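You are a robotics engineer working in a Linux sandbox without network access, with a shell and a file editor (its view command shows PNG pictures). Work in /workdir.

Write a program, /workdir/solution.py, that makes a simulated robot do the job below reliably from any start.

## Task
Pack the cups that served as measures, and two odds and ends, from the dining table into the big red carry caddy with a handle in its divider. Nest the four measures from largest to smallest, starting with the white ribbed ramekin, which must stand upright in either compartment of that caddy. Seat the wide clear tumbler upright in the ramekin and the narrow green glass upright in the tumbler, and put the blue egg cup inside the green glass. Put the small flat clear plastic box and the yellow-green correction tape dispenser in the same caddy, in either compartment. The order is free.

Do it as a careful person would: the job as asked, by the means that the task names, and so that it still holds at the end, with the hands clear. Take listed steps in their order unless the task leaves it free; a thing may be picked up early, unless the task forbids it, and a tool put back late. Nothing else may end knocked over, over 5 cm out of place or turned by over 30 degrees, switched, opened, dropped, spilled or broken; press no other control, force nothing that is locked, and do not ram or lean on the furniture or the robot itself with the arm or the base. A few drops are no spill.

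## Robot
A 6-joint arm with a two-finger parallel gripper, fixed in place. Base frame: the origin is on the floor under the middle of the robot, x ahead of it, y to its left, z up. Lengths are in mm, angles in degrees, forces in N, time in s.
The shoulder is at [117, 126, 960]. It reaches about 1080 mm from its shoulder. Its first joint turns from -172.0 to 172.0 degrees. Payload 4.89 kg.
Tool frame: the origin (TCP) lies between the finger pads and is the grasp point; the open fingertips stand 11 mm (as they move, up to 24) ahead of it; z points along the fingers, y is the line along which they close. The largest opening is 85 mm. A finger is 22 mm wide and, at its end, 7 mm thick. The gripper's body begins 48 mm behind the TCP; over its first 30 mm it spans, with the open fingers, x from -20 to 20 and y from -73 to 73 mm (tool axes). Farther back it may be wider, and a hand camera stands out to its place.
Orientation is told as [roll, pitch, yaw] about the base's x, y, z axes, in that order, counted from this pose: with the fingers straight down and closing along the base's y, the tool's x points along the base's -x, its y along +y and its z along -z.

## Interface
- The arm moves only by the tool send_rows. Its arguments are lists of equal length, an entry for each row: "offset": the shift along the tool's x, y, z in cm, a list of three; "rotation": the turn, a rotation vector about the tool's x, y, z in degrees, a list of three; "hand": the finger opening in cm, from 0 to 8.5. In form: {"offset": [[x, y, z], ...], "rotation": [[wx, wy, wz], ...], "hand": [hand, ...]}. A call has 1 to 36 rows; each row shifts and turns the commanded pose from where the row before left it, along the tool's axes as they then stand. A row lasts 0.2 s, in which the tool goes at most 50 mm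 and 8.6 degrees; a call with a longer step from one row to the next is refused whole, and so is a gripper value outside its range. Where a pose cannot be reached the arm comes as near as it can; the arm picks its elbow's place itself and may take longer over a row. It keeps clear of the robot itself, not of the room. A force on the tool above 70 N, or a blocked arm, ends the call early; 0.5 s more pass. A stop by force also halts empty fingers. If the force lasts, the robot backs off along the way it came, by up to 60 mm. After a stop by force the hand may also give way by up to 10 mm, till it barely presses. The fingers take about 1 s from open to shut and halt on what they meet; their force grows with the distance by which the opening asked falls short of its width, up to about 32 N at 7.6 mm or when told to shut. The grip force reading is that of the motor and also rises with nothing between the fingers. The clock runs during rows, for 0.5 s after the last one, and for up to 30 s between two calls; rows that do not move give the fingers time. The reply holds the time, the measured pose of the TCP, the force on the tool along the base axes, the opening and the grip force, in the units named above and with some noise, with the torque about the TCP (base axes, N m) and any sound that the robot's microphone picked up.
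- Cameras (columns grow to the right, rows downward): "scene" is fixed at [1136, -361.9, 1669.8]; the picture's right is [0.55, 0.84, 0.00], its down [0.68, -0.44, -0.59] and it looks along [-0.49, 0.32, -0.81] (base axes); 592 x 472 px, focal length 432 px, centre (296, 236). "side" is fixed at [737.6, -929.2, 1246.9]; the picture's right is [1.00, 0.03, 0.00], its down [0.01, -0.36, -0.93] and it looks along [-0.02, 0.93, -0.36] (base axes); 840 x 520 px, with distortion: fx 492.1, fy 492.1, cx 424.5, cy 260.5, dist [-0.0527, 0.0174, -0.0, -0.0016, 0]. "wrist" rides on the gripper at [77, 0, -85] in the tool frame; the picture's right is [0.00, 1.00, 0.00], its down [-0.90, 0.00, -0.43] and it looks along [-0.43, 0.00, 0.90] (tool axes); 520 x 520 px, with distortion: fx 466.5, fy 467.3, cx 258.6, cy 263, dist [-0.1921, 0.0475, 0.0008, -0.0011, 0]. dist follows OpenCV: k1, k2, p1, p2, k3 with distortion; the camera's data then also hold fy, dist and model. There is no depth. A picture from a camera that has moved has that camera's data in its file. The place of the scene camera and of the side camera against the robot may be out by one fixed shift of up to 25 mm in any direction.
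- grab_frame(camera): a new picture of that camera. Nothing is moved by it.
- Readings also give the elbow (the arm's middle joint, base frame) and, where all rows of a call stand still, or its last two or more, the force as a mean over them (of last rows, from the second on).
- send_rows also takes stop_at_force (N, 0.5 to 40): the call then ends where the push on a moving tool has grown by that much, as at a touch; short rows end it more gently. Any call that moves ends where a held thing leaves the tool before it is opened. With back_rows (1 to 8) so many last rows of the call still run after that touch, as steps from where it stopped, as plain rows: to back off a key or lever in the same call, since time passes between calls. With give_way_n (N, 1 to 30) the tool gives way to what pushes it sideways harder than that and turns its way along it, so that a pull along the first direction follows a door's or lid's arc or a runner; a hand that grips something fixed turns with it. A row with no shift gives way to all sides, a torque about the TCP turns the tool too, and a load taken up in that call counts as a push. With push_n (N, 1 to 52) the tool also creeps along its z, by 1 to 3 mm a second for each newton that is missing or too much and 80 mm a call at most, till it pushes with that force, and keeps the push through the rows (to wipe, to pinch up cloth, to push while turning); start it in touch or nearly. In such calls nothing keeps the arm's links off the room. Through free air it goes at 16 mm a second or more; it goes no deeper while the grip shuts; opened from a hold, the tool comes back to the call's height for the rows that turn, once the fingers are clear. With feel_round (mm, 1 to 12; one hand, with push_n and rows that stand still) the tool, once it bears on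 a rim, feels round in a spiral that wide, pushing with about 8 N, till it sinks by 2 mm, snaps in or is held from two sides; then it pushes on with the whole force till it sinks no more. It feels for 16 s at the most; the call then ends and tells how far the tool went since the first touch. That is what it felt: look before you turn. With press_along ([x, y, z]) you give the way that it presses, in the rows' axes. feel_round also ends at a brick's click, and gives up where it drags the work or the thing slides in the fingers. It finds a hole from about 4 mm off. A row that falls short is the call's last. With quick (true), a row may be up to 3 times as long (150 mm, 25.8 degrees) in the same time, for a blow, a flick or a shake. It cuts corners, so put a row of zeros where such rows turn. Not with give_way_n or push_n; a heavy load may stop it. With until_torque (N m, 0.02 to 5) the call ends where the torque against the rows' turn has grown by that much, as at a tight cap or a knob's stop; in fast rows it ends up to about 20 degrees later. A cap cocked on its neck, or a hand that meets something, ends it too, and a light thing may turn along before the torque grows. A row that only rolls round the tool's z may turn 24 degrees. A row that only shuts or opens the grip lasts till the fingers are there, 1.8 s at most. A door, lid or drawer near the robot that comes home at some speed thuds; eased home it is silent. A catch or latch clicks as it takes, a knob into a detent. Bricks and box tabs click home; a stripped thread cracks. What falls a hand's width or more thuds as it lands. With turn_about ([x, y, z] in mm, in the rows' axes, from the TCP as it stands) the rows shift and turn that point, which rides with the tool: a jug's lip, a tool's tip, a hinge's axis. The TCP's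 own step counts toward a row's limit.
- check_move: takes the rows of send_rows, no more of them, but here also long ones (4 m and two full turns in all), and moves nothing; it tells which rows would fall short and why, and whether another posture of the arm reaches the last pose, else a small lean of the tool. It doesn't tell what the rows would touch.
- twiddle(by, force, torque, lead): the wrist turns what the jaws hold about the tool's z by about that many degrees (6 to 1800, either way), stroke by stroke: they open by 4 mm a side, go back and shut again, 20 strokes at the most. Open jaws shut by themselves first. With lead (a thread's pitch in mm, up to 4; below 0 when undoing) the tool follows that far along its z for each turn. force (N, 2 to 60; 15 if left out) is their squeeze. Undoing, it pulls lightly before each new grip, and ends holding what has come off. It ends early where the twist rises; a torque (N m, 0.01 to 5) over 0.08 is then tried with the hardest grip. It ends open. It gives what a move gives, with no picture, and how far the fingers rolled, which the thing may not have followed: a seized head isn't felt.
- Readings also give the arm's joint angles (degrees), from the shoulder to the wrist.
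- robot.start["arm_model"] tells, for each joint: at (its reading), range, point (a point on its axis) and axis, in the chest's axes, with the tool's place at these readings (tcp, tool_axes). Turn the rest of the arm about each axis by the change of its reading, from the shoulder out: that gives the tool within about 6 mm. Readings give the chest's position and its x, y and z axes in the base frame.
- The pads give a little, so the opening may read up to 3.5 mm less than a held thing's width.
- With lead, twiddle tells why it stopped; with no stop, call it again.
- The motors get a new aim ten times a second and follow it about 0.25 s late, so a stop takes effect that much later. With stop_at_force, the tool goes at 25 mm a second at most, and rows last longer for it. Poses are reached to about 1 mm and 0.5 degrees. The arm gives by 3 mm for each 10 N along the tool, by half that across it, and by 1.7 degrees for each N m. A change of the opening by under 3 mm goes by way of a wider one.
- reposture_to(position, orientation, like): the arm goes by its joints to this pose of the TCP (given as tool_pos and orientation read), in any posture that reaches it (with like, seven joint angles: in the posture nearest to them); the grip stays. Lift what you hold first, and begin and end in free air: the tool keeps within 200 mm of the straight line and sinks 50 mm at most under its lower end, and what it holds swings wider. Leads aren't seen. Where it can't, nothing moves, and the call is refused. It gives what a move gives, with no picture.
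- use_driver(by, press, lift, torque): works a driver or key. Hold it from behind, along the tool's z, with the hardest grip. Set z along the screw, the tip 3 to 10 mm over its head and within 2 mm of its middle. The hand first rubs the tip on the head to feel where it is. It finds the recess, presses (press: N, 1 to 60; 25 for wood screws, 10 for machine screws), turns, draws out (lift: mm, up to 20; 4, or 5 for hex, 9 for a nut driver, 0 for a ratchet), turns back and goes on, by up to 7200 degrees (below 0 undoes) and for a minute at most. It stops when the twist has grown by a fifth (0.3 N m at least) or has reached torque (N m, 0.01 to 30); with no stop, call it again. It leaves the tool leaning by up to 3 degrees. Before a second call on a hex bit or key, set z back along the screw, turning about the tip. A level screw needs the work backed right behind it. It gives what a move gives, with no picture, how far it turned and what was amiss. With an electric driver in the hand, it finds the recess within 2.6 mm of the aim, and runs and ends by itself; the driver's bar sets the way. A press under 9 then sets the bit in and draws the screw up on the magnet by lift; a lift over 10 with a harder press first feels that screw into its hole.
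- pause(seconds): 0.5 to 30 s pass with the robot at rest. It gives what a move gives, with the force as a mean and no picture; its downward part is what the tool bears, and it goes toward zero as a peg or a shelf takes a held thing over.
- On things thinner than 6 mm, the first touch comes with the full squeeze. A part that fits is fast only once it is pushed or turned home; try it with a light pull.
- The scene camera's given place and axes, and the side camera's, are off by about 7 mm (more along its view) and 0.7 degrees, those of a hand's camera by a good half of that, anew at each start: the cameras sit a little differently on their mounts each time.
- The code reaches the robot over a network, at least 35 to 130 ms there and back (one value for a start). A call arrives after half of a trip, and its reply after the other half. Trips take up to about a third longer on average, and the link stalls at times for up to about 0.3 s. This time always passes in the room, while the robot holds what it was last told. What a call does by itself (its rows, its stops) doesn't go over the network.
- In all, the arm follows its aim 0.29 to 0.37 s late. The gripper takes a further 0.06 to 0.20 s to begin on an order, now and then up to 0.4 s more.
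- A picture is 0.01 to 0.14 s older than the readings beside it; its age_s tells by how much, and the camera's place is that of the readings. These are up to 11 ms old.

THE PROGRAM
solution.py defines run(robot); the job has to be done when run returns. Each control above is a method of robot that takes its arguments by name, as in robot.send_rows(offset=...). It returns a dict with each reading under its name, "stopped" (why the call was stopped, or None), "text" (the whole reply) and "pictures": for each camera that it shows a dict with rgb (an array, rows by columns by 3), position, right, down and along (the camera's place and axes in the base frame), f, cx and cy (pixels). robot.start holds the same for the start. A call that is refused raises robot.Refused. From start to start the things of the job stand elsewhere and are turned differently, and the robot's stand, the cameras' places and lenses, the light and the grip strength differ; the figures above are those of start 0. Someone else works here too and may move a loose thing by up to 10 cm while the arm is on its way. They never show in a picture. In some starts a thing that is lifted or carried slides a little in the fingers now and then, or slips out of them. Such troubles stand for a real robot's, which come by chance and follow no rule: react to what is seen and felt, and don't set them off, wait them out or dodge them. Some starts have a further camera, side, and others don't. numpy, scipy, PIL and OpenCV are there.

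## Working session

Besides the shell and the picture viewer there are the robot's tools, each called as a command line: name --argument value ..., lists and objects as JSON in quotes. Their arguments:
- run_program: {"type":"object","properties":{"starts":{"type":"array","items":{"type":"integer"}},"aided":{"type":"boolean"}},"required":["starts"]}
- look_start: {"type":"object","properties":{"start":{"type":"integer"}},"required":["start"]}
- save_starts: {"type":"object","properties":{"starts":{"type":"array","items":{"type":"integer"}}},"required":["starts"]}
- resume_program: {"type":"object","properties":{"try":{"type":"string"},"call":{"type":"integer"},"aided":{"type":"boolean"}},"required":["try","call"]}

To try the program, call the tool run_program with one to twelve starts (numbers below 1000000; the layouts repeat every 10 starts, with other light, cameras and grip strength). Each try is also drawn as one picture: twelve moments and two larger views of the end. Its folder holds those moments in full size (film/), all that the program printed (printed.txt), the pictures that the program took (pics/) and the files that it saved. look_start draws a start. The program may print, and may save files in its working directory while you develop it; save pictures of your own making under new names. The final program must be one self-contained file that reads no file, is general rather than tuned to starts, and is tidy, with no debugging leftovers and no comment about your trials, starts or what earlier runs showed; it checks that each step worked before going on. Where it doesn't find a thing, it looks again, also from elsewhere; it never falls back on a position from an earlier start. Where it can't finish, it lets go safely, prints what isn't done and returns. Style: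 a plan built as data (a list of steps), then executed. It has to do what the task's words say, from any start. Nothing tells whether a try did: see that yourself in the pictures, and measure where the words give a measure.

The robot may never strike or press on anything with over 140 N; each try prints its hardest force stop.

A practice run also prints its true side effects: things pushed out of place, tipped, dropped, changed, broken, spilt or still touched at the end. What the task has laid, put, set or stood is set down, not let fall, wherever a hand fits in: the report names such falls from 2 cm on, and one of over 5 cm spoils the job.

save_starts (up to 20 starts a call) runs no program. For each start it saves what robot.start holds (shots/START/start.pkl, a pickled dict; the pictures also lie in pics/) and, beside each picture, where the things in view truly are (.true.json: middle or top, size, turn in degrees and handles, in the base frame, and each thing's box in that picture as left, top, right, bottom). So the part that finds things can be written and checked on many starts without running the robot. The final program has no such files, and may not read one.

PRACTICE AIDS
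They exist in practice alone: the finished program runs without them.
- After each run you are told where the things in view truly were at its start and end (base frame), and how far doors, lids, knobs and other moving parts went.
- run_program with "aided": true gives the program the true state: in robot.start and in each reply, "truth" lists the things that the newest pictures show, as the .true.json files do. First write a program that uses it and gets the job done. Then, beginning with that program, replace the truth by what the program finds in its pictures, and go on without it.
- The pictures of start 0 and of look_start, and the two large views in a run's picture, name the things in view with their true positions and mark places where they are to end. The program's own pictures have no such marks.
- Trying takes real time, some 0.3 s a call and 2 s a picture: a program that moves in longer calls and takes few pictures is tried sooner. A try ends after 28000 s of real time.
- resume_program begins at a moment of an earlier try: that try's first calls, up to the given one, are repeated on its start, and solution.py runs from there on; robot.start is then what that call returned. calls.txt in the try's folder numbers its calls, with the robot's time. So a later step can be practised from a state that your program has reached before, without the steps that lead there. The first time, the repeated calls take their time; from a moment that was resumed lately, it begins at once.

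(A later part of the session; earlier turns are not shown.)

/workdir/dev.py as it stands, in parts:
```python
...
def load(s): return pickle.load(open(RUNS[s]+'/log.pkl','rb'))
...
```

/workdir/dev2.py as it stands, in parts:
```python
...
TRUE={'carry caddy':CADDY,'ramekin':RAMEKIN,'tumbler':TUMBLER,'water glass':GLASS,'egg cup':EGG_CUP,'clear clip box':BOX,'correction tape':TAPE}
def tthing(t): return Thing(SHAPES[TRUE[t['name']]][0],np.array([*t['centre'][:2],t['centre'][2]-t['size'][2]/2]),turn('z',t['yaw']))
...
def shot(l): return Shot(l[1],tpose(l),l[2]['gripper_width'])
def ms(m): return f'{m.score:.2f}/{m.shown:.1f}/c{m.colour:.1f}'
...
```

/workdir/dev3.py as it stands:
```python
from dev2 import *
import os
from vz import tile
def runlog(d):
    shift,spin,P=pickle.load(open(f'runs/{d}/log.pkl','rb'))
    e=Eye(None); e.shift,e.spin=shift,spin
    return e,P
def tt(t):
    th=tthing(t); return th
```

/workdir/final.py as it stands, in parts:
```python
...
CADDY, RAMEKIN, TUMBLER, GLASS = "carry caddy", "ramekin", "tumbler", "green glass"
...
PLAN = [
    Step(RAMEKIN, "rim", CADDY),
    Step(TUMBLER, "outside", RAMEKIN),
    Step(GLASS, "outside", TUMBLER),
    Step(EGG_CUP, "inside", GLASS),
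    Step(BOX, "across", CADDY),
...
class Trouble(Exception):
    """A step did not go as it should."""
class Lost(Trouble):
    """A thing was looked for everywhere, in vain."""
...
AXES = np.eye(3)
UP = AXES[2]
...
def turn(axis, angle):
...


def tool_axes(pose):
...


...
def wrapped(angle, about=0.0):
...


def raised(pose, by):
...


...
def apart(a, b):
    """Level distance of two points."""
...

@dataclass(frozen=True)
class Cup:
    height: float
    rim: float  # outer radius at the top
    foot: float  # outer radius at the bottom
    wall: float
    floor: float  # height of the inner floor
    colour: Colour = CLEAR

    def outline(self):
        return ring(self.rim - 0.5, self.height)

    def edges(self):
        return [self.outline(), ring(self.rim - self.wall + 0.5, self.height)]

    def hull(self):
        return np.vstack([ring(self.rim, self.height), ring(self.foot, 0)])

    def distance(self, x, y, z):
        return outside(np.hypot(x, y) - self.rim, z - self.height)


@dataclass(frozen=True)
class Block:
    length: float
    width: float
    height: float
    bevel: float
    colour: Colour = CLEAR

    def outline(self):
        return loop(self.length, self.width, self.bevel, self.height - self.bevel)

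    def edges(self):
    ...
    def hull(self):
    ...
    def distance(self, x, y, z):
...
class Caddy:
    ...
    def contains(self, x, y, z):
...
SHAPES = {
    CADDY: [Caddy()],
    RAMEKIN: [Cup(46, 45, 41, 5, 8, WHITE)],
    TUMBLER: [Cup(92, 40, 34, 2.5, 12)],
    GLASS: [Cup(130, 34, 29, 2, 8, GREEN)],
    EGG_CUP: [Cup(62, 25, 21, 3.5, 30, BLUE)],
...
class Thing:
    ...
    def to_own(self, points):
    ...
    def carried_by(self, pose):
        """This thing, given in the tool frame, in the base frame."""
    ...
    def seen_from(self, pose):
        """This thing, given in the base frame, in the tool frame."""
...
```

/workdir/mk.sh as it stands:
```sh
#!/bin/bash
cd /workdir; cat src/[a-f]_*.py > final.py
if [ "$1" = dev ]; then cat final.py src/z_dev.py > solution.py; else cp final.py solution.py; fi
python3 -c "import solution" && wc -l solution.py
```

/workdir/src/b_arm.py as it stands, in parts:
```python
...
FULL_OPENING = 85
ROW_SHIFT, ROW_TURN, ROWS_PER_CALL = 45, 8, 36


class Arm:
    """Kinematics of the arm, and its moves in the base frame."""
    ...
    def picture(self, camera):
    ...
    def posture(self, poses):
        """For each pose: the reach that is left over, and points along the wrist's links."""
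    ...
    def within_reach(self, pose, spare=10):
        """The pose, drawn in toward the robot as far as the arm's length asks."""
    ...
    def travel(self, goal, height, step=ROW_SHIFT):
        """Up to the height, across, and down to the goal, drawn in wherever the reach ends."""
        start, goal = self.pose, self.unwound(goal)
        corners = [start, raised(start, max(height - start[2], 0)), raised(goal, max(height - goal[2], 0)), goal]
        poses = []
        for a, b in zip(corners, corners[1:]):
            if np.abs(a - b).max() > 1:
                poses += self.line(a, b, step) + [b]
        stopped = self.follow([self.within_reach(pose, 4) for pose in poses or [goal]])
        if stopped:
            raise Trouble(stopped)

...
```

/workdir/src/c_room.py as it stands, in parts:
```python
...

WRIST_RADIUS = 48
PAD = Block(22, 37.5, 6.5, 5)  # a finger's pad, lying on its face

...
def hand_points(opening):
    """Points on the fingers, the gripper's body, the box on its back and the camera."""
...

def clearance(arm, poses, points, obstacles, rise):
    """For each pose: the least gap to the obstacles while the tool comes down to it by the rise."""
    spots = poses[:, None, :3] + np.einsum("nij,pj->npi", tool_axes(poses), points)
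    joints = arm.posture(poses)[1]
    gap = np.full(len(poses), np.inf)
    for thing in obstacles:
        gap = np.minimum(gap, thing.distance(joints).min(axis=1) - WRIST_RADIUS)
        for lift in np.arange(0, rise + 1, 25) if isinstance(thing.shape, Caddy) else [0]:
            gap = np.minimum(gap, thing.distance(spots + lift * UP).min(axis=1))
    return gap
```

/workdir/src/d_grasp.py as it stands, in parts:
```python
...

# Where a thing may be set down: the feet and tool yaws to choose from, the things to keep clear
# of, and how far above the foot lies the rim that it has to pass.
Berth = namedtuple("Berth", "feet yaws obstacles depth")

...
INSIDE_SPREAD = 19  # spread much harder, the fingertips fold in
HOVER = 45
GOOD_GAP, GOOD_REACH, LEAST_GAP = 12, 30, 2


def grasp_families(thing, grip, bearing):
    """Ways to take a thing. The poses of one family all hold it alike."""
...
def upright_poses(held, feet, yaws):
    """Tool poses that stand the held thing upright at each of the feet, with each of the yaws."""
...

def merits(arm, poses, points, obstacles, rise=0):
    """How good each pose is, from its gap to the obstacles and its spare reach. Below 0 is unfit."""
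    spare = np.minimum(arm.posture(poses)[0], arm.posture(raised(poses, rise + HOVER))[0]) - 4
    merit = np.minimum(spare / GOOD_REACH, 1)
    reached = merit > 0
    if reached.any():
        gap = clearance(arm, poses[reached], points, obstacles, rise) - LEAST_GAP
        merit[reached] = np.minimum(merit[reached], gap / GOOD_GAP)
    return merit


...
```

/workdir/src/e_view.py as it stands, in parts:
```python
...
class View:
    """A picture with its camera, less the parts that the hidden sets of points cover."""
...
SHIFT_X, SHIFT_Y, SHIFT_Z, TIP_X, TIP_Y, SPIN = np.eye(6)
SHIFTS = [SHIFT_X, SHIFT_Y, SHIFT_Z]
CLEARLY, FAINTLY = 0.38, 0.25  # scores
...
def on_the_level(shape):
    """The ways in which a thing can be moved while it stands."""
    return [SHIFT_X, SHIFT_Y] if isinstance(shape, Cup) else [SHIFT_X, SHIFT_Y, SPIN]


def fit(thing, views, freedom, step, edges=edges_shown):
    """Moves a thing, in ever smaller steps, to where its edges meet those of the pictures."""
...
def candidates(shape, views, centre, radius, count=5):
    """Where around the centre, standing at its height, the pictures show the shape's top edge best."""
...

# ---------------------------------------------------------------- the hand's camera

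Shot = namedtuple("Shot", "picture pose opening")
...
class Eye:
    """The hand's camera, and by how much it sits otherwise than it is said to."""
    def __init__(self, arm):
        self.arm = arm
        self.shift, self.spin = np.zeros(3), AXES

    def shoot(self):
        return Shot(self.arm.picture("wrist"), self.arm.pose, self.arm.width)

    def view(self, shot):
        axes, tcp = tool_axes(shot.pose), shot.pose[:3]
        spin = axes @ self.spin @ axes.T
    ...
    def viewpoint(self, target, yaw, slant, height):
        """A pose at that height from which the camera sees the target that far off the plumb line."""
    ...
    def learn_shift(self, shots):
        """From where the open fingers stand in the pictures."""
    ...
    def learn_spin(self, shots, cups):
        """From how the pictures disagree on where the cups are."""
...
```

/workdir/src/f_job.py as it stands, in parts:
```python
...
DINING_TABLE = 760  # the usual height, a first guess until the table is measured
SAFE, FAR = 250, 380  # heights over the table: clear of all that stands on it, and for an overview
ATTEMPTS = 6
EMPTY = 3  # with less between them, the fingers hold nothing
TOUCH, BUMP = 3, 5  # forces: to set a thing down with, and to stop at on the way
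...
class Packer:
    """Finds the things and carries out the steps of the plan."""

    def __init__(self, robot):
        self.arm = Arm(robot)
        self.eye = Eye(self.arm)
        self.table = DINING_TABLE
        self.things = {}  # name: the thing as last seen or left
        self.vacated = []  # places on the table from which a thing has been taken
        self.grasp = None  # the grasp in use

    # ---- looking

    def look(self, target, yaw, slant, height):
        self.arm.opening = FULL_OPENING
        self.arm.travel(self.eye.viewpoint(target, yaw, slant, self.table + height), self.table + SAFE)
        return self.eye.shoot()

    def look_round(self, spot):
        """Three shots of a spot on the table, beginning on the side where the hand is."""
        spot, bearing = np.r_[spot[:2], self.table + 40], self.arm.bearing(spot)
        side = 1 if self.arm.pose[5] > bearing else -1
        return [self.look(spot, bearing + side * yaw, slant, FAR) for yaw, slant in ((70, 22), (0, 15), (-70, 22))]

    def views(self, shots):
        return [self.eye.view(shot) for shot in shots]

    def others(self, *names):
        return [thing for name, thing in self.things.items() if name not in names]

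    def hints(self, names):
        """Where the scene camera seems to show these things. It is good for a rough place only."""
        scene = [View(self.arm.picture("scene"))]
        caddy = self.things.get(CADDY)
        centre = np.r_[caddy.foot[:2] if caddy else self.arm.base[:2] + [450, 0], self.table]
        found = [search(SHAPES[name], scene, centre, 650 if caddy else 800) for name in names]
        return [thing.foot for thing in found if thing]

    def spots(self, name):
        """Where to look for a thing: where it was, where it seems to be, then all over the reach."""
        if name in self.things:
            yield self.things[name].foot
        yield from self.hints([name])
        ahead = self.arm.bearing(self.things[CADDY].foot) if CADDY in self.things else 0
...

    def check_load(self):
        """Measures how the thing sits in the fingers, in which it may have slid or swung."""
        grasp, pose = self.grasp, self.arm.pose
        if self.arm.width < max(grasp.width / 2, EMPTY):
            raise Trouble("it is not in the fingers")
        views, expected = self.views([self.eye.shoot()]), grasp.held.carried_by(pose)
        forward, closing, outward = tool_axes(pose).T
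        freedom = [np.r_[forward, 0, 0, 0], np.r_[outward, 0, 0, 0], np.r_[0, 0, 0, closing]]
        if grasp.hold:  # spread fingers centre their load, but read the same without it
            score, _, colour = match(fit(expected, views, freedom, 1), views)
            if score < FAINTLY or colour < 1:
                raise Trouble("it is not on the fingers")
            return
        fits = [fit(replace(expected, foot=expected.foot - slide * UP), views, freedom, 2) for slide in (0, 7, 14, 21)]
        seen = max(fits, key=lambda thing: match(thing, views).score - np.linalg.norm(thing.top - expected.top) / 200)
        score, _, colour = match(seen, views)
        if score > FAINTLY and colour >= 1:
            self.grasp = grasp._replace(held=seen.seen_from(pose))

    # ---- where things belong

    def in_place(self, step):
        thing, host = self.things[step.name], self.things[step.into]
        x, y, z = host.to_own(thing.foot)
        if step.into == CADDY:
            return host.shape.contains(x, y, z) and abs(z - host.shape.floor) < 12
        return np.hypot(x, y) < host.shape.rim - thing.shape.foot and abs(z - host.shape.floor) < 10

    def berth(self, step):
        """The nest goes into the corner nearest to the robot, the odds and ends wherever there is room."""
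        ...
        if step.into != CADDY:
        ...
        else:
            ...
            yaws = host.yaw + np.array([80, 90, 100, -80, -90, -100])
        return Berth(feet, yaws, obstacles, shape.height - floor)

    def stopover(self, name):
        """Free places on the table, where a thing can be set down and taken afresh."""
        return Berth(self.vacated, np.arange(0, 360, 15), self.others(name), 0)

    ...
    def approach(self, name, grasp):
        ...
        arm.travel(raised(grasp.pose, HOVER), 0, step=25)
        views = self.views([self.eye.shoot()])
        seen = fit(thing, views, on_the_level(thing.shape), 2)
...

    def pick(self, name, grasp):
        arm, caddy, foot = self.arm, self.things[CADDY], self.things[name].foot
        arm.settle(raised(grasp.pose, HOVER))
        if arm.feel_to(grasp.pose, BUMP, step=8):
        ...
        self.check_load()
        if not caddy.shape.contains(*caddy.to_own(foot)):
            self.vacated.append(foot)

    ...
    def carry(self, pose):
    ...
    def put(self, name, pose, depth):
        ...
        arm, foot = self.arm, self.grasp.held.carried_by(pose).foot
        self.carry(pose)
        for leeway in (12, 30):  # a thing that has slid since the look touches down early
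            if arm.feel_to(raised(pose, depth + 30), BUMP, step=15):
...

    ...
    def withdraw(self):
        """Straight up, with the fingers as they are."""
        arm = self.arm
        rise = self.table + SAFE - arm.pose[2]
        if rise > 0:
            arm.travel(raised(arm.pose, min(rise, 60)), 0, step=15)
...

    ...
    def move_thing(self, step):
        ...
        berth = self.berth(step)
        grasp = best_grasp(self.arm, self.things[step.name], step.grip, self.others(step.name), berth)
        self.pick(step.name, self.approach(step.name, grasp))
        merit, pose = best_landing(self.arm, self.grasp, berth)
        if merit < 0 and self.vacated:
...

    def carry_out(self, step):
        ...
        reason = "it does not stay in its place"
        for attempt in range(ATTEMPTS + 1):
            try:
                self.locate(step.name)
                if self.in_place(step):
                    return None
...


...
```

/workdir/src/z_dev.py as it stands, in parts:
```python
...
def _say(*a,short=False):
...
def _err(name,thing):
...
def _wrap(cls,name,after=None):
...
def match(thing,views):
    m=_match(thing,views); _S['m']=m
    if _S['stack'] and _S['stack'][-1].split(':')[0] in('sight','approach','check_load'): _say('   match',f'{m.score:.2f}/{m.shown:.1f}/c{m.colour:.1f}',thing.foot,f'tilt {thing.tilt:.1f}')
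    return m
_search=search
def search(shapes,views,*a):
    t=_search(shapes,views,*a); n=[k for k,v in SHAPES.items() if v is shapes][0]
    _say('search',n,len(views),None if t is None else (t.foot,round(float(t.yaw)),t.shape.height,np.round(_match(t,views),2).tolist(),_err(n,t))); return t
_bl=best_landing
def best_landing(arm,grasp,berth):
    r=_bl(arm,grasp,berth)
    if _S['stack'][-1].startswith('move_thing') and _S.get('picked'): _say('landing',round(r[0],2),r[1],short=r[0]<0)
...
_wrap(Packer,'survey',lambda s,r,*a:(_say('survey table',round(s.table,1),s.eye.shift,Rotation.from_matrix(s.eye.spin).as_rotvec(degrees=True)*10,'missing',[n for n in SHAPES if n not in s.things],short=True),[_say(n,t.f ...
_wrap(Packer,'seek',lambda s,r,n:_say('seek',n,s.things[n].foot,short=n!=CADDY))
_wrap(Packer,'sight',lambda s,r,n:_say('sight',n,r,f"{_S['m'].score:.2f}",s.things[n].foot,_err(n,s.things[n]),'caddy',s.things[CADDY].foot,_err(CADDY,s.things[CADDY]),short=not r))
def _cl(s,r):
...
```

View /workdir/v/a.png

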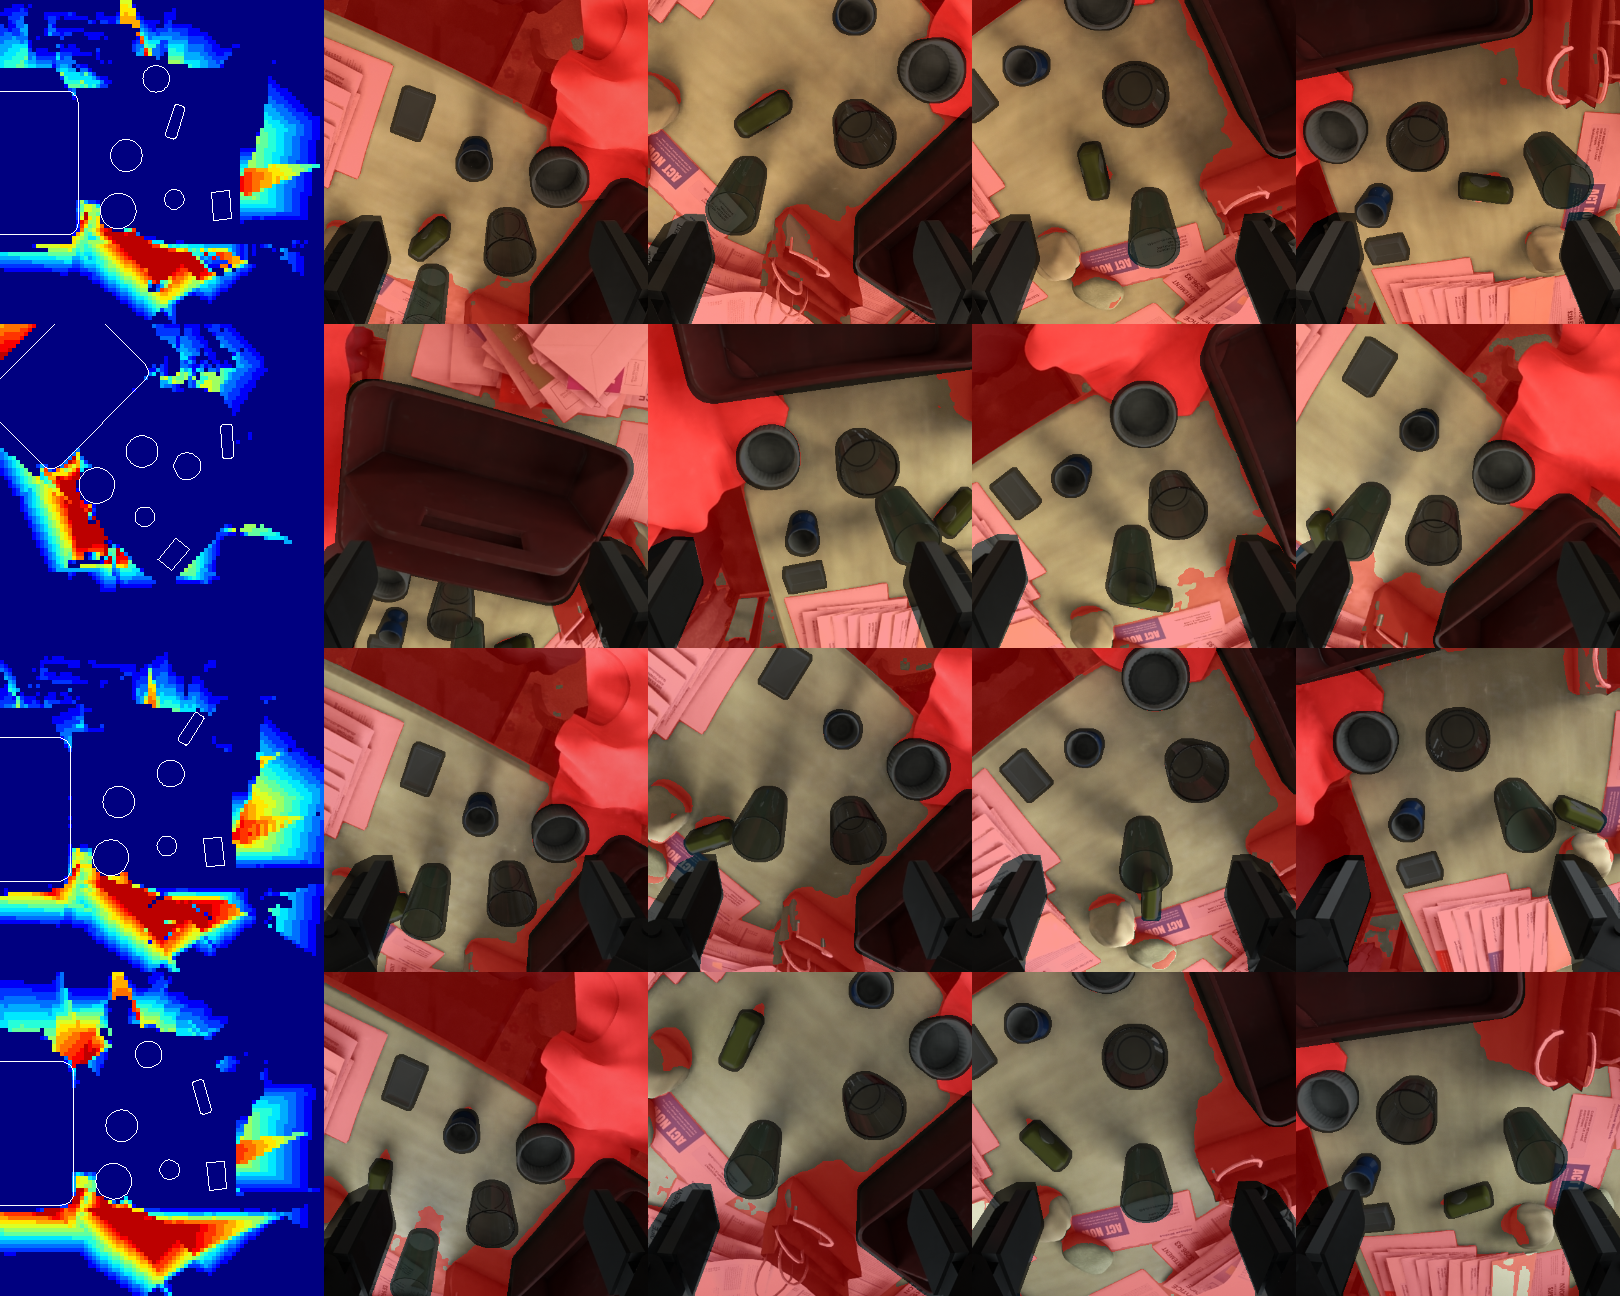

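```bash
cd /workdir && cp -r src old/src_v1 && python3 - <<'E'
def sub(p,a,b,n=1):
    s=open(p).read(); assert s.count(a)>=1,(p,a); open(p,'w').write(s.replace(a,b))
def between(p,a,b,new):
    s=open(p).read(); i=s.index(a); j=s.index(b,i) if b else len(s); open(p,'w').write(s[:i]+new+s[j:])

# ---- room
sub('src/c_room.py','WRIST_RADIUS = 48\n','WRIST_RADIUS = 82  # around the joints of the wrist and the end of the forearm\n')
between('src/c_room.py','def clearance(',None,'''@dataclass
class Room:
    """The things that the arm has to keep clear of, and the poses that it has tried before."""

    arm: Arm
    obstacles: list
    tried: list

    def gaps(self, poses, points, rise):
        """For each pose: the least gap to the obstacles while the tool comes down to it by the rise."""
        spots = poses[:, None, :3] + np.einsum("nij,pj->npi", tool_axes(poses), points)
        joints = self.arm.posture(poses)[1]
        gap = np.full(len(poses), np.inf)
        for thing in self.obstacles:
            gap = np.minimum(gap, thing.distance(joints).min(axis=1) - WRIST_RADIUS)
            for lift in np.arange(0, rise + 1, 25) if isinstance(thing.shape, Caddy) else [0]:
                gap = np.minimum(gap, thing.distance(spots + lift * UP).min(axis=1))
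        return gap

    def merits(self, poses, points, rise=0):
        """How good each pose is, from its gap and its spare reach: 1 is ample, below 0 is unfit."""
        spare = np.minimum(self.arm.posture(poses)[0], self.arm.posture(raised(poses, rise + HOVER))[0])
        merit = np.minimum((spare - LEAST_SPARE) / GOOD_SPARE, 1)
        reached = merit > 0
        if reached.any():
            gap = self.gaps(poses[reached], points, rise)
            merit[reached] = np.minimum(merit[reached], (gap - LEAST_GAP) / GOOD_GAP)
        for pose in self.tried:
            merit[(apart(poses, pose) < 25) & (abs(wrapped(poses[:, 5] - pose[5])) < 25)] *= 0.6
        return merit


''')
sub('src/c_room.py','PAD = Block(','LEAST_GAP, GOOD_GAP = 2, 12\nHOVER = 45  # over a grasp, for a last look\nPAD = Block(')
sub('src/b_arm.py','ROW_SHIFT, ROW_TURN, ROWS_PER_CALL = 45, 8, 36\n','ROW_SHIFT, ROW_TURN, ROWS_PER_CALL = 45, 8, 36\nLEAST_SPARE, GOOD_SPARE = 4, 30  # of the reach\n')
sub('src/b_arm.py','self.within_reach(pose, 4)','self.within_reach(pose, LEAST_SPARE)')

# ---- grasps
g='src/d_grasp.py'
sub(g,'''# Where a thing may be set down: the feet and tool yaws to choose from, the things to keep clear
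# of, and how far above the foot lies the rim that it has to pass.
Berth = namedtuple("Berth", "feet yaws obstacles depth")''','''# Where a thing may be set down: the feet and tool yaws to choose from, the room around them, and
# how far above the foot lies the rim that it has to pass.
Berth = namedtuple("Berth", "feet yaws room depth")''')
sub(g,'HOVER = 45\nGOOD_GAP, GOOD_REACH, LEAST_GAP = 12, 30, 2\n','')
between(g,'def merits(',None,'''def best_landing(grasp, berth):
    """The merit and the tool's pose of the best way to set the held thing down in the berth."""
    poses = upright_poses(grasp.held, berth.feet, berth.yaws)
    merit = berth.room.merits(poses, np.vstack([hand_points(grasp.release), grasp.held.hull()[::2]]), berth.depth)
    spare, joints = berth.room.arm.posture(poses)
    best = np.argmax(merit + spare / 5000 + joints[..., 2].min(axis=1) / 1000)  # on a tie, with the wrist high
    return merit[best], poses[best]


def best_grasp(thing, grip, room, berth):
    """The most upright grasp with room around it, if possible one that fits into the berth as well."""
    bearing, options = room.arm.bearing(thing.foot), []
    for family in grasp_families(thing, grip, bearing):
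        merit = room.merits(family.pose, hand_points(family.approach))
        best = np.argmax(merit - abs(wrapped(family.pose[:, 5] - bearing - 45)) / 1000)
        roll, pitch = abs(family.pose[best, 3:5])
        if merit[best] >= 0:
            options.append((merit[best] - roll / 50 - pitch / 100, family._replace(pose=family.pose[best])))
    if not options:
        raise Trouble("the hand has no room or no reach to take it")

    def worth(option):
        landing = best_landing(option[1], berth)[0]
        return option[0] + (landing if landing >= 0 else -10)

    return max(sorted(options, key=lambda option: -option[0])[:10], key=worth)[1]


''')

# ---- search
v='src/e_view.py'
between(v,'def search(','# ---------------------------------------------------------------- the hand','''def search(shapes, views, centre, radius, others=(), least=CLEARLY):
    """The thing of one of these shapes that shows best around the centre, apart from the others."""
    best = None
    for shape in shapes:
        for guess in candidates(shape, views, centre, radius):
            thing = fit(guess, views, on_the_level(shape), 3)
            score, shown, colour = match(thing, views)
            score *= np.interp(colour, [0, 1], [0.5, 1])
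            alone = all(other.distance(thing.foot + 10 * UP) > 5 for other in others)
            if score > least and shown > min(1.3, 0.7 * len(views)) and alone:
                least, best = score, thing
    return best


''')
sub(v,'''        self.shift, self.spin = np.zeros(3), AXES

    def shoot(self):
        return Shot(self.arm.picture("wrist"), self.arm.pose, self.arm.width)
''','''        self.shift, self.spin = np.zeros(3), AXES
        self.album = []

    def shoot(self):
        self.album.append(Shot(self.arm.picture("wrist"), self.arm.pose, self.arm.width))
        return self.album[-1]
''')

# ---- job
f='src/f_job.py'
between(f,'    def __init__(self, robot):','    def check_load(','''    def __init__(self, robot):
        self.arm = Arm(robot)
        self.eye = Eye(self.arm)
        self.things = {}  # name: the thing as last seen or left
        self.vacated = []  # places on the table from which a thing has been taken
        self.tried = []  # poses of the grasps and landings of the step in hand
        self.grasp = None  # the grasp in use

    @property
    def table(self):
        return self.things[CADDY].foot[2] if CADDY in self.things else DINING_TABLE

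    def others(self, *names):
        return [thing for name, thing in self.things.items() if name not in names]

    def is_packed(self, name):
        """Whether the thing was in the caddy when it was last seen or left."""
        if name == CADDY or name not in self.things:
            return False
        caddy = self.things[CADDY]
        return caddy.shape.contains(*caddy.to_own(self.things[name].foot))

    # ---- looking

    def look(self, target, yaw, slant, height):
        self.arm.opening = FULL_OPENING
        self.arm.travel(self.eye.viewpoint(target, yaw, slant, self.table + height), self.table + SAFE)
        return self.eye.view(self.eye.shoot())

    def look_round(self, spot):
        """Three views of a spot on the table, beginning on the side where the hand is."""
        spot, bearing = np.r_[spot[:2], self.table + 40], self.arm.bearing(spot)
        side = 1 if self.arm.pose[5] > bearing else -1
        return [self.look(spot, bearing + side * yaw, slant, FAR) for yaw, slant in ((70, 22), (0, 15), (-70, 22))]

    def look_closely(self, name):
        thing = self.things[name]
        if name == CADDY:
            return self.look_round(thing.foot)
        yaw = self.arm.bearing(thing.foot)
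        if self.is_packed(name):  # along the compartment, so that no wall hides it
            yaw += wrapped(2 * (self.things[CADDY].yaw - yaw)) / 2
        return [self.look(thing.top, yaw, slant, SAFE) for slant in (5, 22)]

    def hints(self, names):
        """Where the scene camera seems to show these things. It is good for a rough place only."""
        scene = [View(self.arm.picture("scene"))]
        caddy = self.things.get(CADDY)
        centre = np.r_[caddy.foot[:2] if caddy else self.arm.base[:2] + [450, 0], self.table]
        found = [search(SHAPES[name], scene, centre, 650 if caddy else 800, least=FAINTLY) for name in names]
        return [thing.foot for thing in found if thing]

    def spots(self, name):
        """Where to look for a thing: where it was, where it seems to be, then all over the reach."""
        if name in self.things:
            yield self.things[name].foot
        yield from self.hints([name])
        ahead = self.arm.bearing(self.things[CADDY].foot) if CADDY in self.things else 0
        for offset in (0, -30, 30, -60, 60):
            yield self.arm.base + turn("z", ahead + offset)[:, 0] * 700

    def notice(self, names, views, spot):
        """Searches the views for these things on the table. Returns whether they show any."""
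        centre, found = np.r_[spot[:2], self.table], {}
        for name in names:
            others = [] if name == CADDY else [*self.others(*names), *found.values()]
            if thing := search(SHAPES[name], views, centre, 400, others):
                found[name] = thing
        self.things.update(found)
        return bool(found)

    def measure(self, name, views):
        """Fits a thing to the views, near its last place. Returns whether they show it there."""
        thing = self.things[name]
        freedom = on_the_level(thing.shape) + [SHIFT_Z] * (name == CADDY or self.is_packed(name))
        seen = fit(thing, views, freedom, 8 if name == CADDY else 4)
        there = match(seen, views).score > CLEARLY
        if there:
            self.things[name] = seen
        return there

    def sight(self, name):
        """Looks closely at where a thing should be, and around there. Returns whether it is found."""
        views = self.look_closely(name)
        if self.measure(name, views):
            return True
        others = [] if name == CADDY or self.is_packed(name) else self.others(name)
        moved = search(SHAPES[name], views, self.things[name].foot, NEARBY, others)
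        if moved:
            self.things[name] = moved
        return bool(moved) and self.measure(name, self.look_closely(name))

    def locate(self, name):
        """Looks at one spot after the other, until the thing is seen from close by."""
        if name in self.things and self.sight(name):
            return
        for spot in self.spots(name):
            if self.notice([name], self.look_round(spot), spot) and self.sight(name):
                return
        raise Lost(f"the {name} is nowhere to be seen")

    def survey(self, names):
        """Finds the caddy, the table's height and the things, and learns how the camera sits."""
        eye = self.eye
        hints = self.hints(names)
        eye.learn_shift([eye.shoot()])
        self.locate(CADDY)
        spot = np.median(hints or [self.things[CADDY].foot], axis=0)
        self.look_round(spot)
        shots = eye.album[-6:]
        eye.learn_shift(eye.album)
        self.notice(names, [eye.view(shot) for shot in shots], spot)
        eye.learn_spin(shots, [thing for thing in self.things.values() if isinstance(thing.shape, Cup)])
        views = [eye.view(shot) for shot in shots]
        self.measure(CADDY, views)
        self.notice(names, views, spot)
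        for name in names:
            if name not in self.things:
                with suppress(Lost):
                    self.locate(name)

''')
between(f,'        views, expected = self.views(','    # ---- where things belong','''        views, expected = [self.eye.view(self.eye.shoot())], grasp.held.carried_by(pose)
        if grasp.hold:  # spread fingers centre their load, but read the same without it
            if match(expected, views).colour < 1:
                raise Trouble("it is not on the fingers")
            return
        forward, closing, outward = tool_axes(pose).T
        freedom = [np.r_[forward, 0, 0, 0], np.r_[outward, 0, 0, 0], np.r_[0, 0, 0, closing]]
        fits = [fit(replace(expected, foot=expected.foot - slide * UP), views, freedom, 2) for slide in (0, 7, 14, 21)]
        seen = max(fits, key=lambda thing: match(thing, views).score - np.linalg.norm(thing.top - expected.top) / 200)
        if match(seen, views).score > FAINTLY:
            self.grasp = grasp._replace(held=seen.seen_from(pose))

''')
sub(f,'''    # ---- where things belong
''','''    # ---- where things belong

    def room(self, obstacles):
        return Room(self.arm, obstacles, self.tried)
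''')
sub(f,'return Berth(feet, yaws, obstacles, shape.height - floor)','return Berth(feet, yaws, self.room(obstacles), shape.height - floor)')
sub(f,'np.arange(0, 360, 15), self.others(name), 0)','np.arange(0, 360, 15), self.room(self.others(name)), 0)')
sub(f,'views = self.views([self.eye.shoot()])','views = [self.eye.view(self.eye.shoot())]')
sub(f,'arm, caddy, foot = self.arm, self.things[CADDY], self.things[name].foot\n','arm = self.arm\n        self.tried.append(grasp.pose)\n')
sub(f,'''        if not caddy.shape.contains(*caddy.to_own(foot)):
            self.vacated.append(foot)''','''        if not self.is_packed(name):
            self.vacated.append(self.things[name].foot)''')
sub(f,'        self.carry(pose)\n        for leeway','        self.tried.append(pose)\n        self.carry(pose)\n        for leeway')
sub(f,'best_grasp(self.arm, self.things[step.name], step.grip, self.others(step.name), berth)','best_grasp(self.things[step.name], step.grip, self.room(self.others(step.name)), berth)')
sub(f,'best_landing(self.arm, self.grasp, berth)','best_landing(self.grasp, berth)')
sub(f,'''        for attempt in range(ATTEMPTS + 1):
            try:
                self.locate(step.name)
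''','''        self.tried.clear()
        for attempt in range(ATTEMPTS + 1):
            try:
                if attempt or self.is_packed(step.name):
                    self.locate(step.into)
                self.locate(step.name)
''')
sub(f,'ATTEMPTS = 6\n','NEARBY = 130  # so far someone may have moved a thing\nATTEMPTS = 6\n')

z='src/z_dev.py'
sub(z,"in('sight','approach','check_load')","in('measure','approach','check_load')")
sub(z,"def search(shapes,views,*a):\n    t=_search(shapes,views,*a);","def search(shapes,views,*a,**k):\n    t=_search(shapes,views,*a,**k);")
sub(z,"def best_landing(arm,grasp,berth):\n    r=_bl(arm,grasp,berth)","def best_landing(grasp,berth):\n    r=_bl(grasp,berth)")
sub(z,"_wrap(Packer,'seek',lambda s,r,n:_say('seek',n,s.things[n].foot,short=n!=CADDY))\n_wrap(Packer,'sight',lambda","_wrap(Packer,'locate'); _wrap(Packer,'sight')\n_wrap(Packer,'measure',lambda")
sub(z,"lambda s,r,n:_say('sight',n,r,","lambda s,r,n,v:_say('sight',n,r,")
sub(z,",'caddy',s.things[CADDY].foot,_err(CADDY,s.things[CADDY]),short=not r",",short=not r")
sub(z,"_wrap(Packer,'locate');","_wrap(Eye,'learn_shift',lambda s,r,*a:_say('shift',s.shift)); _wrap(Packer,'locate');")
E
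./mk.sh dev
cat > t_shift.py <<'E'
from dev3 import *
for d in sorted(glob.glob('runs/01[12]_*')):
    e,P=runlog(os.path.basename(d)); L=[l for l in P if l[0].startswith('survey') and l[1]['rgb'].shape[0]==520]
    out=[]
    for l in L[:6]:
        f=Eye(None); f.learn_shift([shot(l)]); out.append(round(float(np.linalg.norm(f.shift-e.shift)),1))
    print(d,e.shift,out)
for s in list(range(10)):
    st=pickle.load(open(f'shots/{s}/start.pkl','rb')); f=Eye(None); f.learn_shift([Shot(st['pictures']['wrist'],np.r_[st['tool_pos'],st['orientation']],85)])
    print(s,f.shift,pickle.load(open('cal_own.pkl','rb')).get(s) if 0 else '')
E
python3 t_shift.py; python3 -c "
import pickle; d=pickle.load(open('/workdir/cal_own.pkl','rb'))
for k,v in d.items(): print(k,v[0].round(1) if hasattr(v[0],'round') else v)"
```

```text
1226 solution.py
runs/011_start0 [-0.22  0.67 -0.75] [0.3, 0.3, 0.4, 0.9, 0.5, 0.5]
runs/012_start31 [-4.95 -5.04  0.34] [0.6, 0.5, 0.6, 0.2, 0.4, 0.4]
runs/012_start32 [-0.48 -1.56  4.73] [0.2, 0.4, 0.8, 0.3, 0.5, 0.4]
runs/012_start33 [-2.8   1.96  6.92] [0.2, 0.6, 1.3, 1.7, 1.1, 0.7]
runs/012_start34 [-3.91  4.27  5.67] [0.0, 0.4, 9.1, 0.8, 0.1, 0.5]
runs/012_start35 [ 4.81 -1.14 -8.6 ] [0.2, 0.8, 1.1, 1.1, 0.7, 0.6]
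runs/012_start36 [ 1.65 -1.91 -3.21] [0.7, 0.3, 1.4, 0.8, 1.2, 1.0]
runs/012_start37 [-5.33  1.57  5.09] [0.2, 0.4, 0.9, 1.0, 0.6, 0.4]
runs/012_start38 [ 1.96 -1.22 -1.44] [0.0, 0.7, 1.2, 1.1, 0.6, 0.5]
runs/012_start39 [-6.63  3.16  3.07] [0.3, 0.3, 0.8, 0.6, 0.6, 0.6]
0 [-0.   0.5 -1. ] 
1 [-2.5  1.5  0. ] 
2 [ 1.5   2.75 -4.75] 
3 [ 0.25 -4.    0.5 ] 
4 [ 3.75  0.5  -8.25] 
5 [-1.75  0.25  0.25] 
6 [0.75 1.5  1.  ] 
7 [2.5  1.75 0.5 ] 
8 [ 3.75 -1.26 -7.  ] 
9 [ 2.   -1.    3.25] 
0 [ 0.2  1.  -1. ]
1 [-2.7  1.4 -0.5]
2 [ 1.6  2.6 -3.9]
3 [-2.5 -1.4  5.1]
4 [ 3.7  0.8 -7.7]
5 [-1.4 -0.   0.9]
6 [0.6 1.7 1.3]
7 [2.3 1.4 0.5]
8 [ 3.5 -0.8 -6.5]
9 [ 1.9 -1.6  2.9]
21 [-1.5 -1.2  1.9]
23 [ 1.   3.1 -3.9]
25 [2.4 0.  1.2]
```

```bash
cd /workdir && cat > t_first.py <<'E'
from dev3 import *
for d in sorted(glob.glob('runs/01[12]_*')):
    e,P=runlog(os.path.basename(d)); L=[l for l in P if l[0].startswith('survey') and l[1]['rgb'].shape[0]==520][:3]
    S=[View(P[0][1])]; h=search(SHAPES[CADDY],S,np.array([510,0,760.]),800,least=FAINTLY)
    out=[]
    for k in (0,1):
        f=Eye(None); f.shift=e.shift*k; vs=[f.view(shot(l)) for l in L]; c=np.r_[np.mean([l[2]['tool_pos'] for l in L],0)[:2],760]
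        t=search(SHAPES[CADDY],vs,c,400)
        out.append(t and (ms(match(t,vs)),(g:=fit(t,vs,on_the_level(t.shape)+[SHIFT_Z],8)).foot.round(1).tolist(),ms(match(g,vs))))
    print(d[5:],h and (h.foot[:2].round().tolist(),ms(match(h,S))),out)
E
python3 t_first.py
```

```text
011_start0 ([721.0, 71.0], '0.52/1.0/c2.5') [('0.50/2.6/c2.5', [741.3, 48.6, 769.0], '0.62/2.6/c2.5'), ('0.47/2.6/c2.5', [741.1, 48.9, 770.0], '0.64/2.6/c2.5')]
012_start31 ([728.0, 115.0], '0.52/1.0/c2.5') [('0.51/2.7/c2.5', [738.8, 103.2, 762.0], '0.52/2.7/c2.5'), ('0.58/2.6/c2.5', [739.1, 100.5, 768.0], '0.74/2.6/c2.5')]
012_start32 ([737.0, 4.0], '0.53/1.0/c2.5') [('0.43/2.7/c2.5', [739.4, 0.2, 773.8], '0.71/2.6/c2.5'), ('0.53/2.7/c2.5', [739.5, -0.9, 768.8], '0.71/2.7/c2.5')]
012_start33 ([644.0, -485.0], '0.59/1.0/c2.5') [None, ('0.50/2.8/c2.5', [631.3, -488.3, 770.0], '0.72/2.7/c2.5')]
012_start34 ([787.0, 131.0], '0.56/1.0/c2.5') [('0.39/2.6/c2.5', [791.9, 97.8, 772.0], '0.60/2.6/c2.5'), ('0.47/2.7/c2.5', [791.6, 100.0, 771.5], '0.68/2.6/c2.5')]
012_start35 ([772.0, 18.0], '0.48/1.0/c2.5') [('0.46/2.7/c2.4', [794.8, -2.1, 762.5], '0.46/2.7/c2.4'), ('0.43/2.6/c2.5', [791.3, -1.7, 770.0], '0.63/2.6/c2.5')]
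012_start36 ([733.0, 52.0], '0.62/1.0/c2.5') [('0.57/2.7/c2.5', [741.0, 50.9, 766.5], '0.67/2.7/c2.5'), ('0.56/2.7/c2.5', [738.8, 50.1, 768.5], '0.73/2.7/c2.5')]
012_start37 ([787.0, 130.0], '0.34/1.0/c2.5') [('0.55/1.7/c2.5', [739.3, 101.7, 765.5], '0.61/1.7/c2.5'), ('0.57/1.7/c2.5', [739.4, 99.7, 767.2], '0.69/1.6/c2.5')]
012_start38 ([708.0, 66.0], '0.42/1.0/c2.5') [('0.55/2.6/c2.5', [740.6, 49.7, 768.0], '0.69/2.6/c2.5'), ('0.58/2.6/c2.5', [739.2, 48.8, 767.8], '0.74/2.6/c2.5')]
012_start39 ([731.0, 113.0], '0.52/1.0/c2.5') [('0.47/2.7/c2.5', [738.5, 98.1, 763.0], '0.52/2.7/c2.5'), ('0.49/2.7/c2.5', [739.3, 99.8, 767.0], '0.62/2.7/c2.5')]
```

```bash
cd /workdir && python3 - <<'E'
def sub(p,a,b,n=1):
    s=open(p).read(); assert s.count(a)>=1,(p,a); open(p,'w').write(s.replace(a,b))
v='src/e_view.py'
sub(v,'''    """The ways in which a thing can be moved while it stands."""
    return [SHIFT_X, SHIFT_Y] if isinstance(shape, Cup) else [SHIFT_X, SHIFT_Y, SPIN]
''','''    """The ways in which a standing thing is fitted. The caddy also gauges the table's height."""
    return {Cup: [SHIFT_X, SHIFT_Y], Block: [SHIFT_X, SHIFT_Y, SPIN], Caddy: SHIFTS + [SPIN]}[type(shape)]


def first_step(shape):
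    """How coarsely a fit begins."""
    return 8 if isinstance(shape, Caddy) else 3
''')
sub(v,'thing = fit(guess, views, on_the_level(shape), 3)','thing = fit(guess, views, on_the_level(shape), first_step(shape))')
f='src/f_job.py'
sub(f,'''        freedom = on_the_level(thing.shape) + [SHIFT_Z] * (name == CADDY or self.is_packed(name))
        seen = fit(thing, views, freedom, 8 if name == CADDY else 4)
''','''        freedom = on_the_level(thing.shape) + [SHIFT_Z] * self.is_packed(name)
        seen = fit(thing, views, freedom, first_step(thing.shape))
''')
E
./mk.sh dev; python3 t_first.py
cat > t_plan.py <<'E'
from dev3 import *
import json
for s in (0,2,3,4,5,8):
    st=pickle.load(open(f'shots/{s}/start.pkl','rb'))
    class R: start=st
    pk=Packer(R); T={}
    for f in glob.glob(f'shots/{s}/**/*.true.json',recursive=True):
        j=json.load(open(f)); 
        for t in (j if isinstance(j,list) else j['things']):
            if t['name'] in TRUE: T[TRUE[t['name']]]=tthing(t)
    T[CADDY].foot[2]=770; pk.things=T
    print('layout',s,T[CADDY].foot)
    for step in PLAN:
      for k in range(2):
        t0=time.time(); berth=pk.berth(step); th=T[step.name]
        g=best_grasp(th,step.grip,pk.room(pk.others(step.name)),berth); m,p=best_landing(g,berth); so=m<0
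        if so: berth=pk.stopover(step.name); m,p=best_landing(g,berth)
        pk.vacated.append(th.foot); T[step.name]=g.held.carried_by(p)
        j=pk.arm.posture(p)[1][0]
        print('  ',step.name[:8].ljust(8),g.pose.round(),'->',p.round(),'rel',T[CADDY].to_own(T[step.name].foot).round(),f'm{m:.2f} link {T[CADDY].distance(j).min():.0f} z{j[:,2].min():.0f} {time.time()-t0:.1f}s')
        if not so: break
E
python3 t_plan.py
```

```text
1231 solution.py
011_start0 ([726.0, 64.0], '0.58/1.0/c2.5') [('0.62/2.6/c2.5', [741.2, 48.5, 769.0], '0.62/2.6/c2.5'), ('0.63/2.6/c2.5', [740.9, 49.0, 770.0], '0.63/2.6/c2.5')]
012_start31 ([730.0, 99.0], '0.66/1.0/c2.5') [('0.52/2.7/c2.5', [739.1, 103.1, 762.0], '0.52/2.7/c2.5'), ('0.74/2.6/c2.5', [739.3, 100.7, 768.0], '0.74/2.6/c2.5')]
012_start32 ([744.0, -4.0], '0.64/1.0/c2.5') [('0.71/2.6/c2.5', [739.5, 0.0, 773.8], '0.71/2.6/c2.5'), ('0.71/2.7/c2.5', [739.3, -0.9, 768.8], '0.71/2.7/c2.5')]
012_start33 ([640.0, -491.0], '0.64/1.0/c2.5') [('0.68/2.6/c2.5', [629.5, -488.3, 774.8], '0.68/2.6/c2.5'), ('0.72/2.7/c2.5', [631.3, -488.3, 770.0], '0.72/2.7/c2.5')]
012_start34 ([789.0, 112.0], '0.64/1.0/c2.5') [('0.60/2.6/c2.5', [791.9, 97.8, 771.8], '0.60/2.6/c2.5'), ('0.67/2.6/c2.5', [791.4, 100.3, 771.5], '0.67/2.6/c2.5')]
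012_start35 ([779.0, 3.0], '0.59/1.0/c2.5') [('0.47/2.7/c2.4', [794.8, -1.9, 762.5], '0.47/2.7/c2.4'), ('0.63/2.6/c2.5', [791.3, -1.7, 770.0], '0.63/2.6/c2.5')]
012_start36 ([735.0, 43.0], '0.63/1.0/c2.5') [('0.67/2.7/c2.5', [740.8, 51.0, 766.2], '0.67/2.7/c2.5'), ('0.73/2.7/c2.5', [738.9, 50.0, 768.5], '0.73/2.7/c2.5')]
012_start37 ([761.0, 107.0], '0.51/1.0/c2.5') [('0.61/1.7/c2.5', [739.4, 101.7, 765.5], '0.61/1.7/c2.5'), ('0.69/1.6/c2.5', [739.4, 99.5, 767.2], '0.69/1.6/c2.5')]
012_start38 ([719.0, 53.0], '0.54/1.0/c2.5') [('0.69/2.6/c2.5', [740.6, 49.6, 768.0], '0.69/2.6/c2.5'), ('0.74/2.6/c2.5', [739.2, 48.9, 767.8], '0.74/2.6/c2.5')]
012_start39 ([736.0, 96.0], '0.61/1.0/c2.5') [('0.52/2.7/c2.5', [738.5, 98.0, 763.0], '0.52/2.7/c2.5'), ('0.62/2.7/c2.5', [739.2, 99.7, 767.2], '0.62/2.7/c2.5')]
layout 0 [741.  50. 770.]
   ramekin  [ 631. -221.  816.    5.    0.   14.] -> [703. -18. 818.   5.  -0.  80.] rel [-80. -61.   4.] m0.46 link 98 z1059 0.1s
   tumbler  [ 762. -199.  848.    0.  -10.   18.] -> [661.  -9. 860.   0. -10.  90.] rel [-80. -61.  12.] m1.00 link 145 z1099 0.1s
   green gl [ 940. -362.  891.    0.  -20.  -15.] -> [661.  -8. 915.   0. -20.  90.] rel [-80. -61.  24.] m1.00 link 201 z1142 0.1s
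   egg cup  [ 650. -320.  841.    0.    0.    5.] -> [661. -11. 908.   0.  -0. 250.] rel [-80. -61.  67.] m1.00 link 175 z1150 0.0s
   clear bo [ 635. -437.  798.    0.  -10. -175.] -> [661. 108. 802.   0. -10. -90.] rel [-80.  58.   4.] m0.66 link 103 z1041 2.6s
   correcti [ 807. -369.  805.    0.  -10.  -32.] -> [781. -10. 809.   0. -10.  90.] rel [ 40. -58.   4.] m0.67 link 101 z1048 2.3s
layout 2 [741.   0. 770.]
   ramekin  [ 628. -272.  816.    5.    0.   10.] -> [703. -68. 818.   5.  -0.  80.] rel [-80. -61.   4.] m0.46 link 95 z1059 0.1s
   tumbler  [ 762. -249.  848.    0.  -10.   15.] -> [661. -59. 860.   0. -10.  90.] rel [-80. -61.  12.] m1.00 link 144 z1099 0.1s
   green gl [ 955. -326.  891.    0.  -20.  -13.] -> [661. -58. 915.   0. -20.  90.] rel [-80. -61.  24.] m1.00 link 200 z1142 0.1s
   egg cup  [ 650. -370.  841.    0.    0.    2.] -> [661. -61. 908.   0.  -0. 250.] rel [-80. -61.  67.] m1.00 link 172 z1150 0.0s
   clear bo [ 635. -487.  798.    0.  -10. -175.] -> [681.  58. 802.   0. -10. -90.] rel [-60.  58.   4.] m0.66 link 94 z1039 2.4s
   correcti [ 842. -371.  805.    0.  -10.  -18.] -> [781. -60. 809.   0. -10.  90.] rel [ 40. -58.   4.] m0.67 link 98 z1048 2.3s
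layout 3 [ 630. -488.  770.]
   ramekin  [ 363. -604.  816.    5.    0.  -27.] -> [ 555. -509.  818.    5.   -0.   35.] rel [-80. -61.   4.] m0.46 link 99 z1059 0.1s
   tumbler  [ 469. -681.  848.    0.  -10.  -39.] -> [ 532. -473.  860.    0.  -10.   45.] rel [-80. -61.  12.] m1.00 link 146 z1099 0.1s
   green gl [ 432. -792.  890.    0.   -5.  -29.] -> [ 531. -474.  914.    0.   -5.   35.] rel [-80. -61.  24.] m1.00 link 186 z1155 0.1s
   egg cup  [ 304. -686.  841.    0.    0.  -36.] -> [ 530. -475.  908.    0.   -0.  205.] rel [-80. -61.  67.] m1.00 link 176 z1150 0.0s
   clear bo [ 210. -758.  798.    0.  -10.  140.] -> [ 614. -390.  802.    0.  -10. -135.] rel [-80.  58.   4.] m0.66 link 103 z1040 2.4s
   correcti [ 491. -887.  808.  -24.  -10.    3.] -> [ 616. -559.  813.    0.  -10.   45.] rel [ 40. -58.   4.] m0.67 link 106 z1051 2.2s
layout 4 [791. 100. 770.]
   ramekin  [ 686. -170.  816.    5.    0.   21.] -> [753.  32. 818.   5.  -0.  80.] rel [-80. -61.   4.] m0.46 link 102 z1059 0.1s
   tumbler  [ 812. -149.  848.    0.  -10.   24.] -> [711.  41. 860.   0. -10.  90.] rel [-80. -61.  12.] m1.00 link 147 z1099 0.1s
   green gl [ 916. -256.  890.    0.  -10.   20.] -> [711.  41. 914.   0. -10.  80.] rel [-80. -61.  24.] m1.00 link 192 z1152 0.1s
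   egg cup  [ 700. -270.  841.    0.    0.   11.] -> [711.  39. 908.   0.  -0. 250.] rel [-80. -61.  67.] m1.00 link 177 z1150 0.0s
   clear bo [ 685. -388.  798.    0.  -10. -175.] -> [711. 158. 802.   0. -10. -90.] rel [-80.  58.   4.] m0.66 link 99 z1041 2.5s
   correcti [ 836. -363.  805.    0.  -10.  -57.] -> [831.  40. 809.   0. -10.  90.] rel [ 40. -58.   4.] m0.67 link 106 z1048 2.3s
layout 5 [791.   0. 770.]
   ramekin  [ 680. -271.  816.    5.    0.   13.] -> [753. -68. 818.   5.  -0.  80.] rel [-80. -61.   4.] m0.46 link 96 z1059 0.1s
   tumbler  [ 812. -249.  848.    0.  -10.   17.] -> [711. -59. 860.   0. -10.  90.] rel [-80. -61.  12.] m1.00 link 144 z1099 0.1s
   green gl [ 883. -381.  890.    0.  -10.  -18.] -> [712. -59. 914.   0. -10.  70.] rel [-80. -61.  24.] m1.00 link 188 z1152 0.1s
   egg cup  [ 700. -370.  841.    0.    0.    5.] -> [711. -61. 908.   0.  -0. 250.] rel [-80. -61.  67.] m1.00 link 173 z1150 0.0s
   clear bo [ 685. -488.  798.    0.  -10. -175.] -> [711.  58. 802.   0. -10. -90.] rel [-80.  58.   4.] m0.66 link 108 z1040 2.4s
   correcti [ 986. -426.  802.    0.  -40.  -33.] -> [ 667. -237.  804.    0.  -40.   60.] rel [-120. -230.    2.] m1.00 link 240 z990 2.1s
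   correcti [ 670. -232.  807.    0.  -10.   60.] -> [831. -60. 809.   0. -10.  90.] rel [ 40. -58.   4.] m0.67 link 99 z1048 2.4s
layout 8 [741.  50. 770.]
   ramekin  [ 631. -221.  816.    5.    0.   14.] -> [703. -18. 818.   5.  -0.  80.] rel [-80. -61.   4.] m0.46 link 98 z1059 0.1s
   tumbler  [ 762. -199.  848.    0.  -10.   18.] -> [661.  -9. 860.   0. -10.  90.] rel [-80. -61.  12.] m1.00 link 145 z1099 0.1s
   green gl [ 941. -267.  890.    0.  -15.    5.] -> [661. -14. 914.   0. -15. 260.] rel [-80. -61.  24.] m1.00 link 168 z1148 0.1s
   egg cup  [ 650. -320.  841.    0.    0.    5.] -> [661. -11. 908.   0.  -0. 250.] rel [-80. -61.  67.] m1.00 link 175 z1150 0.0s
   clear bo [ 635. -438.  798.    0.  -10. -175.] -> [661. 108. 802.   0. -10. -90.] rel [-80.  58.   4.] m0.66 link 103 z1041 2.1s
   correcti [ 830. -402.  805.    0.  -10.   16.] -> [781. -10. 809.   0. -10.  90.] rel [ 40. -58.   4.] m0.67 link 101 z1048 2.1s
```

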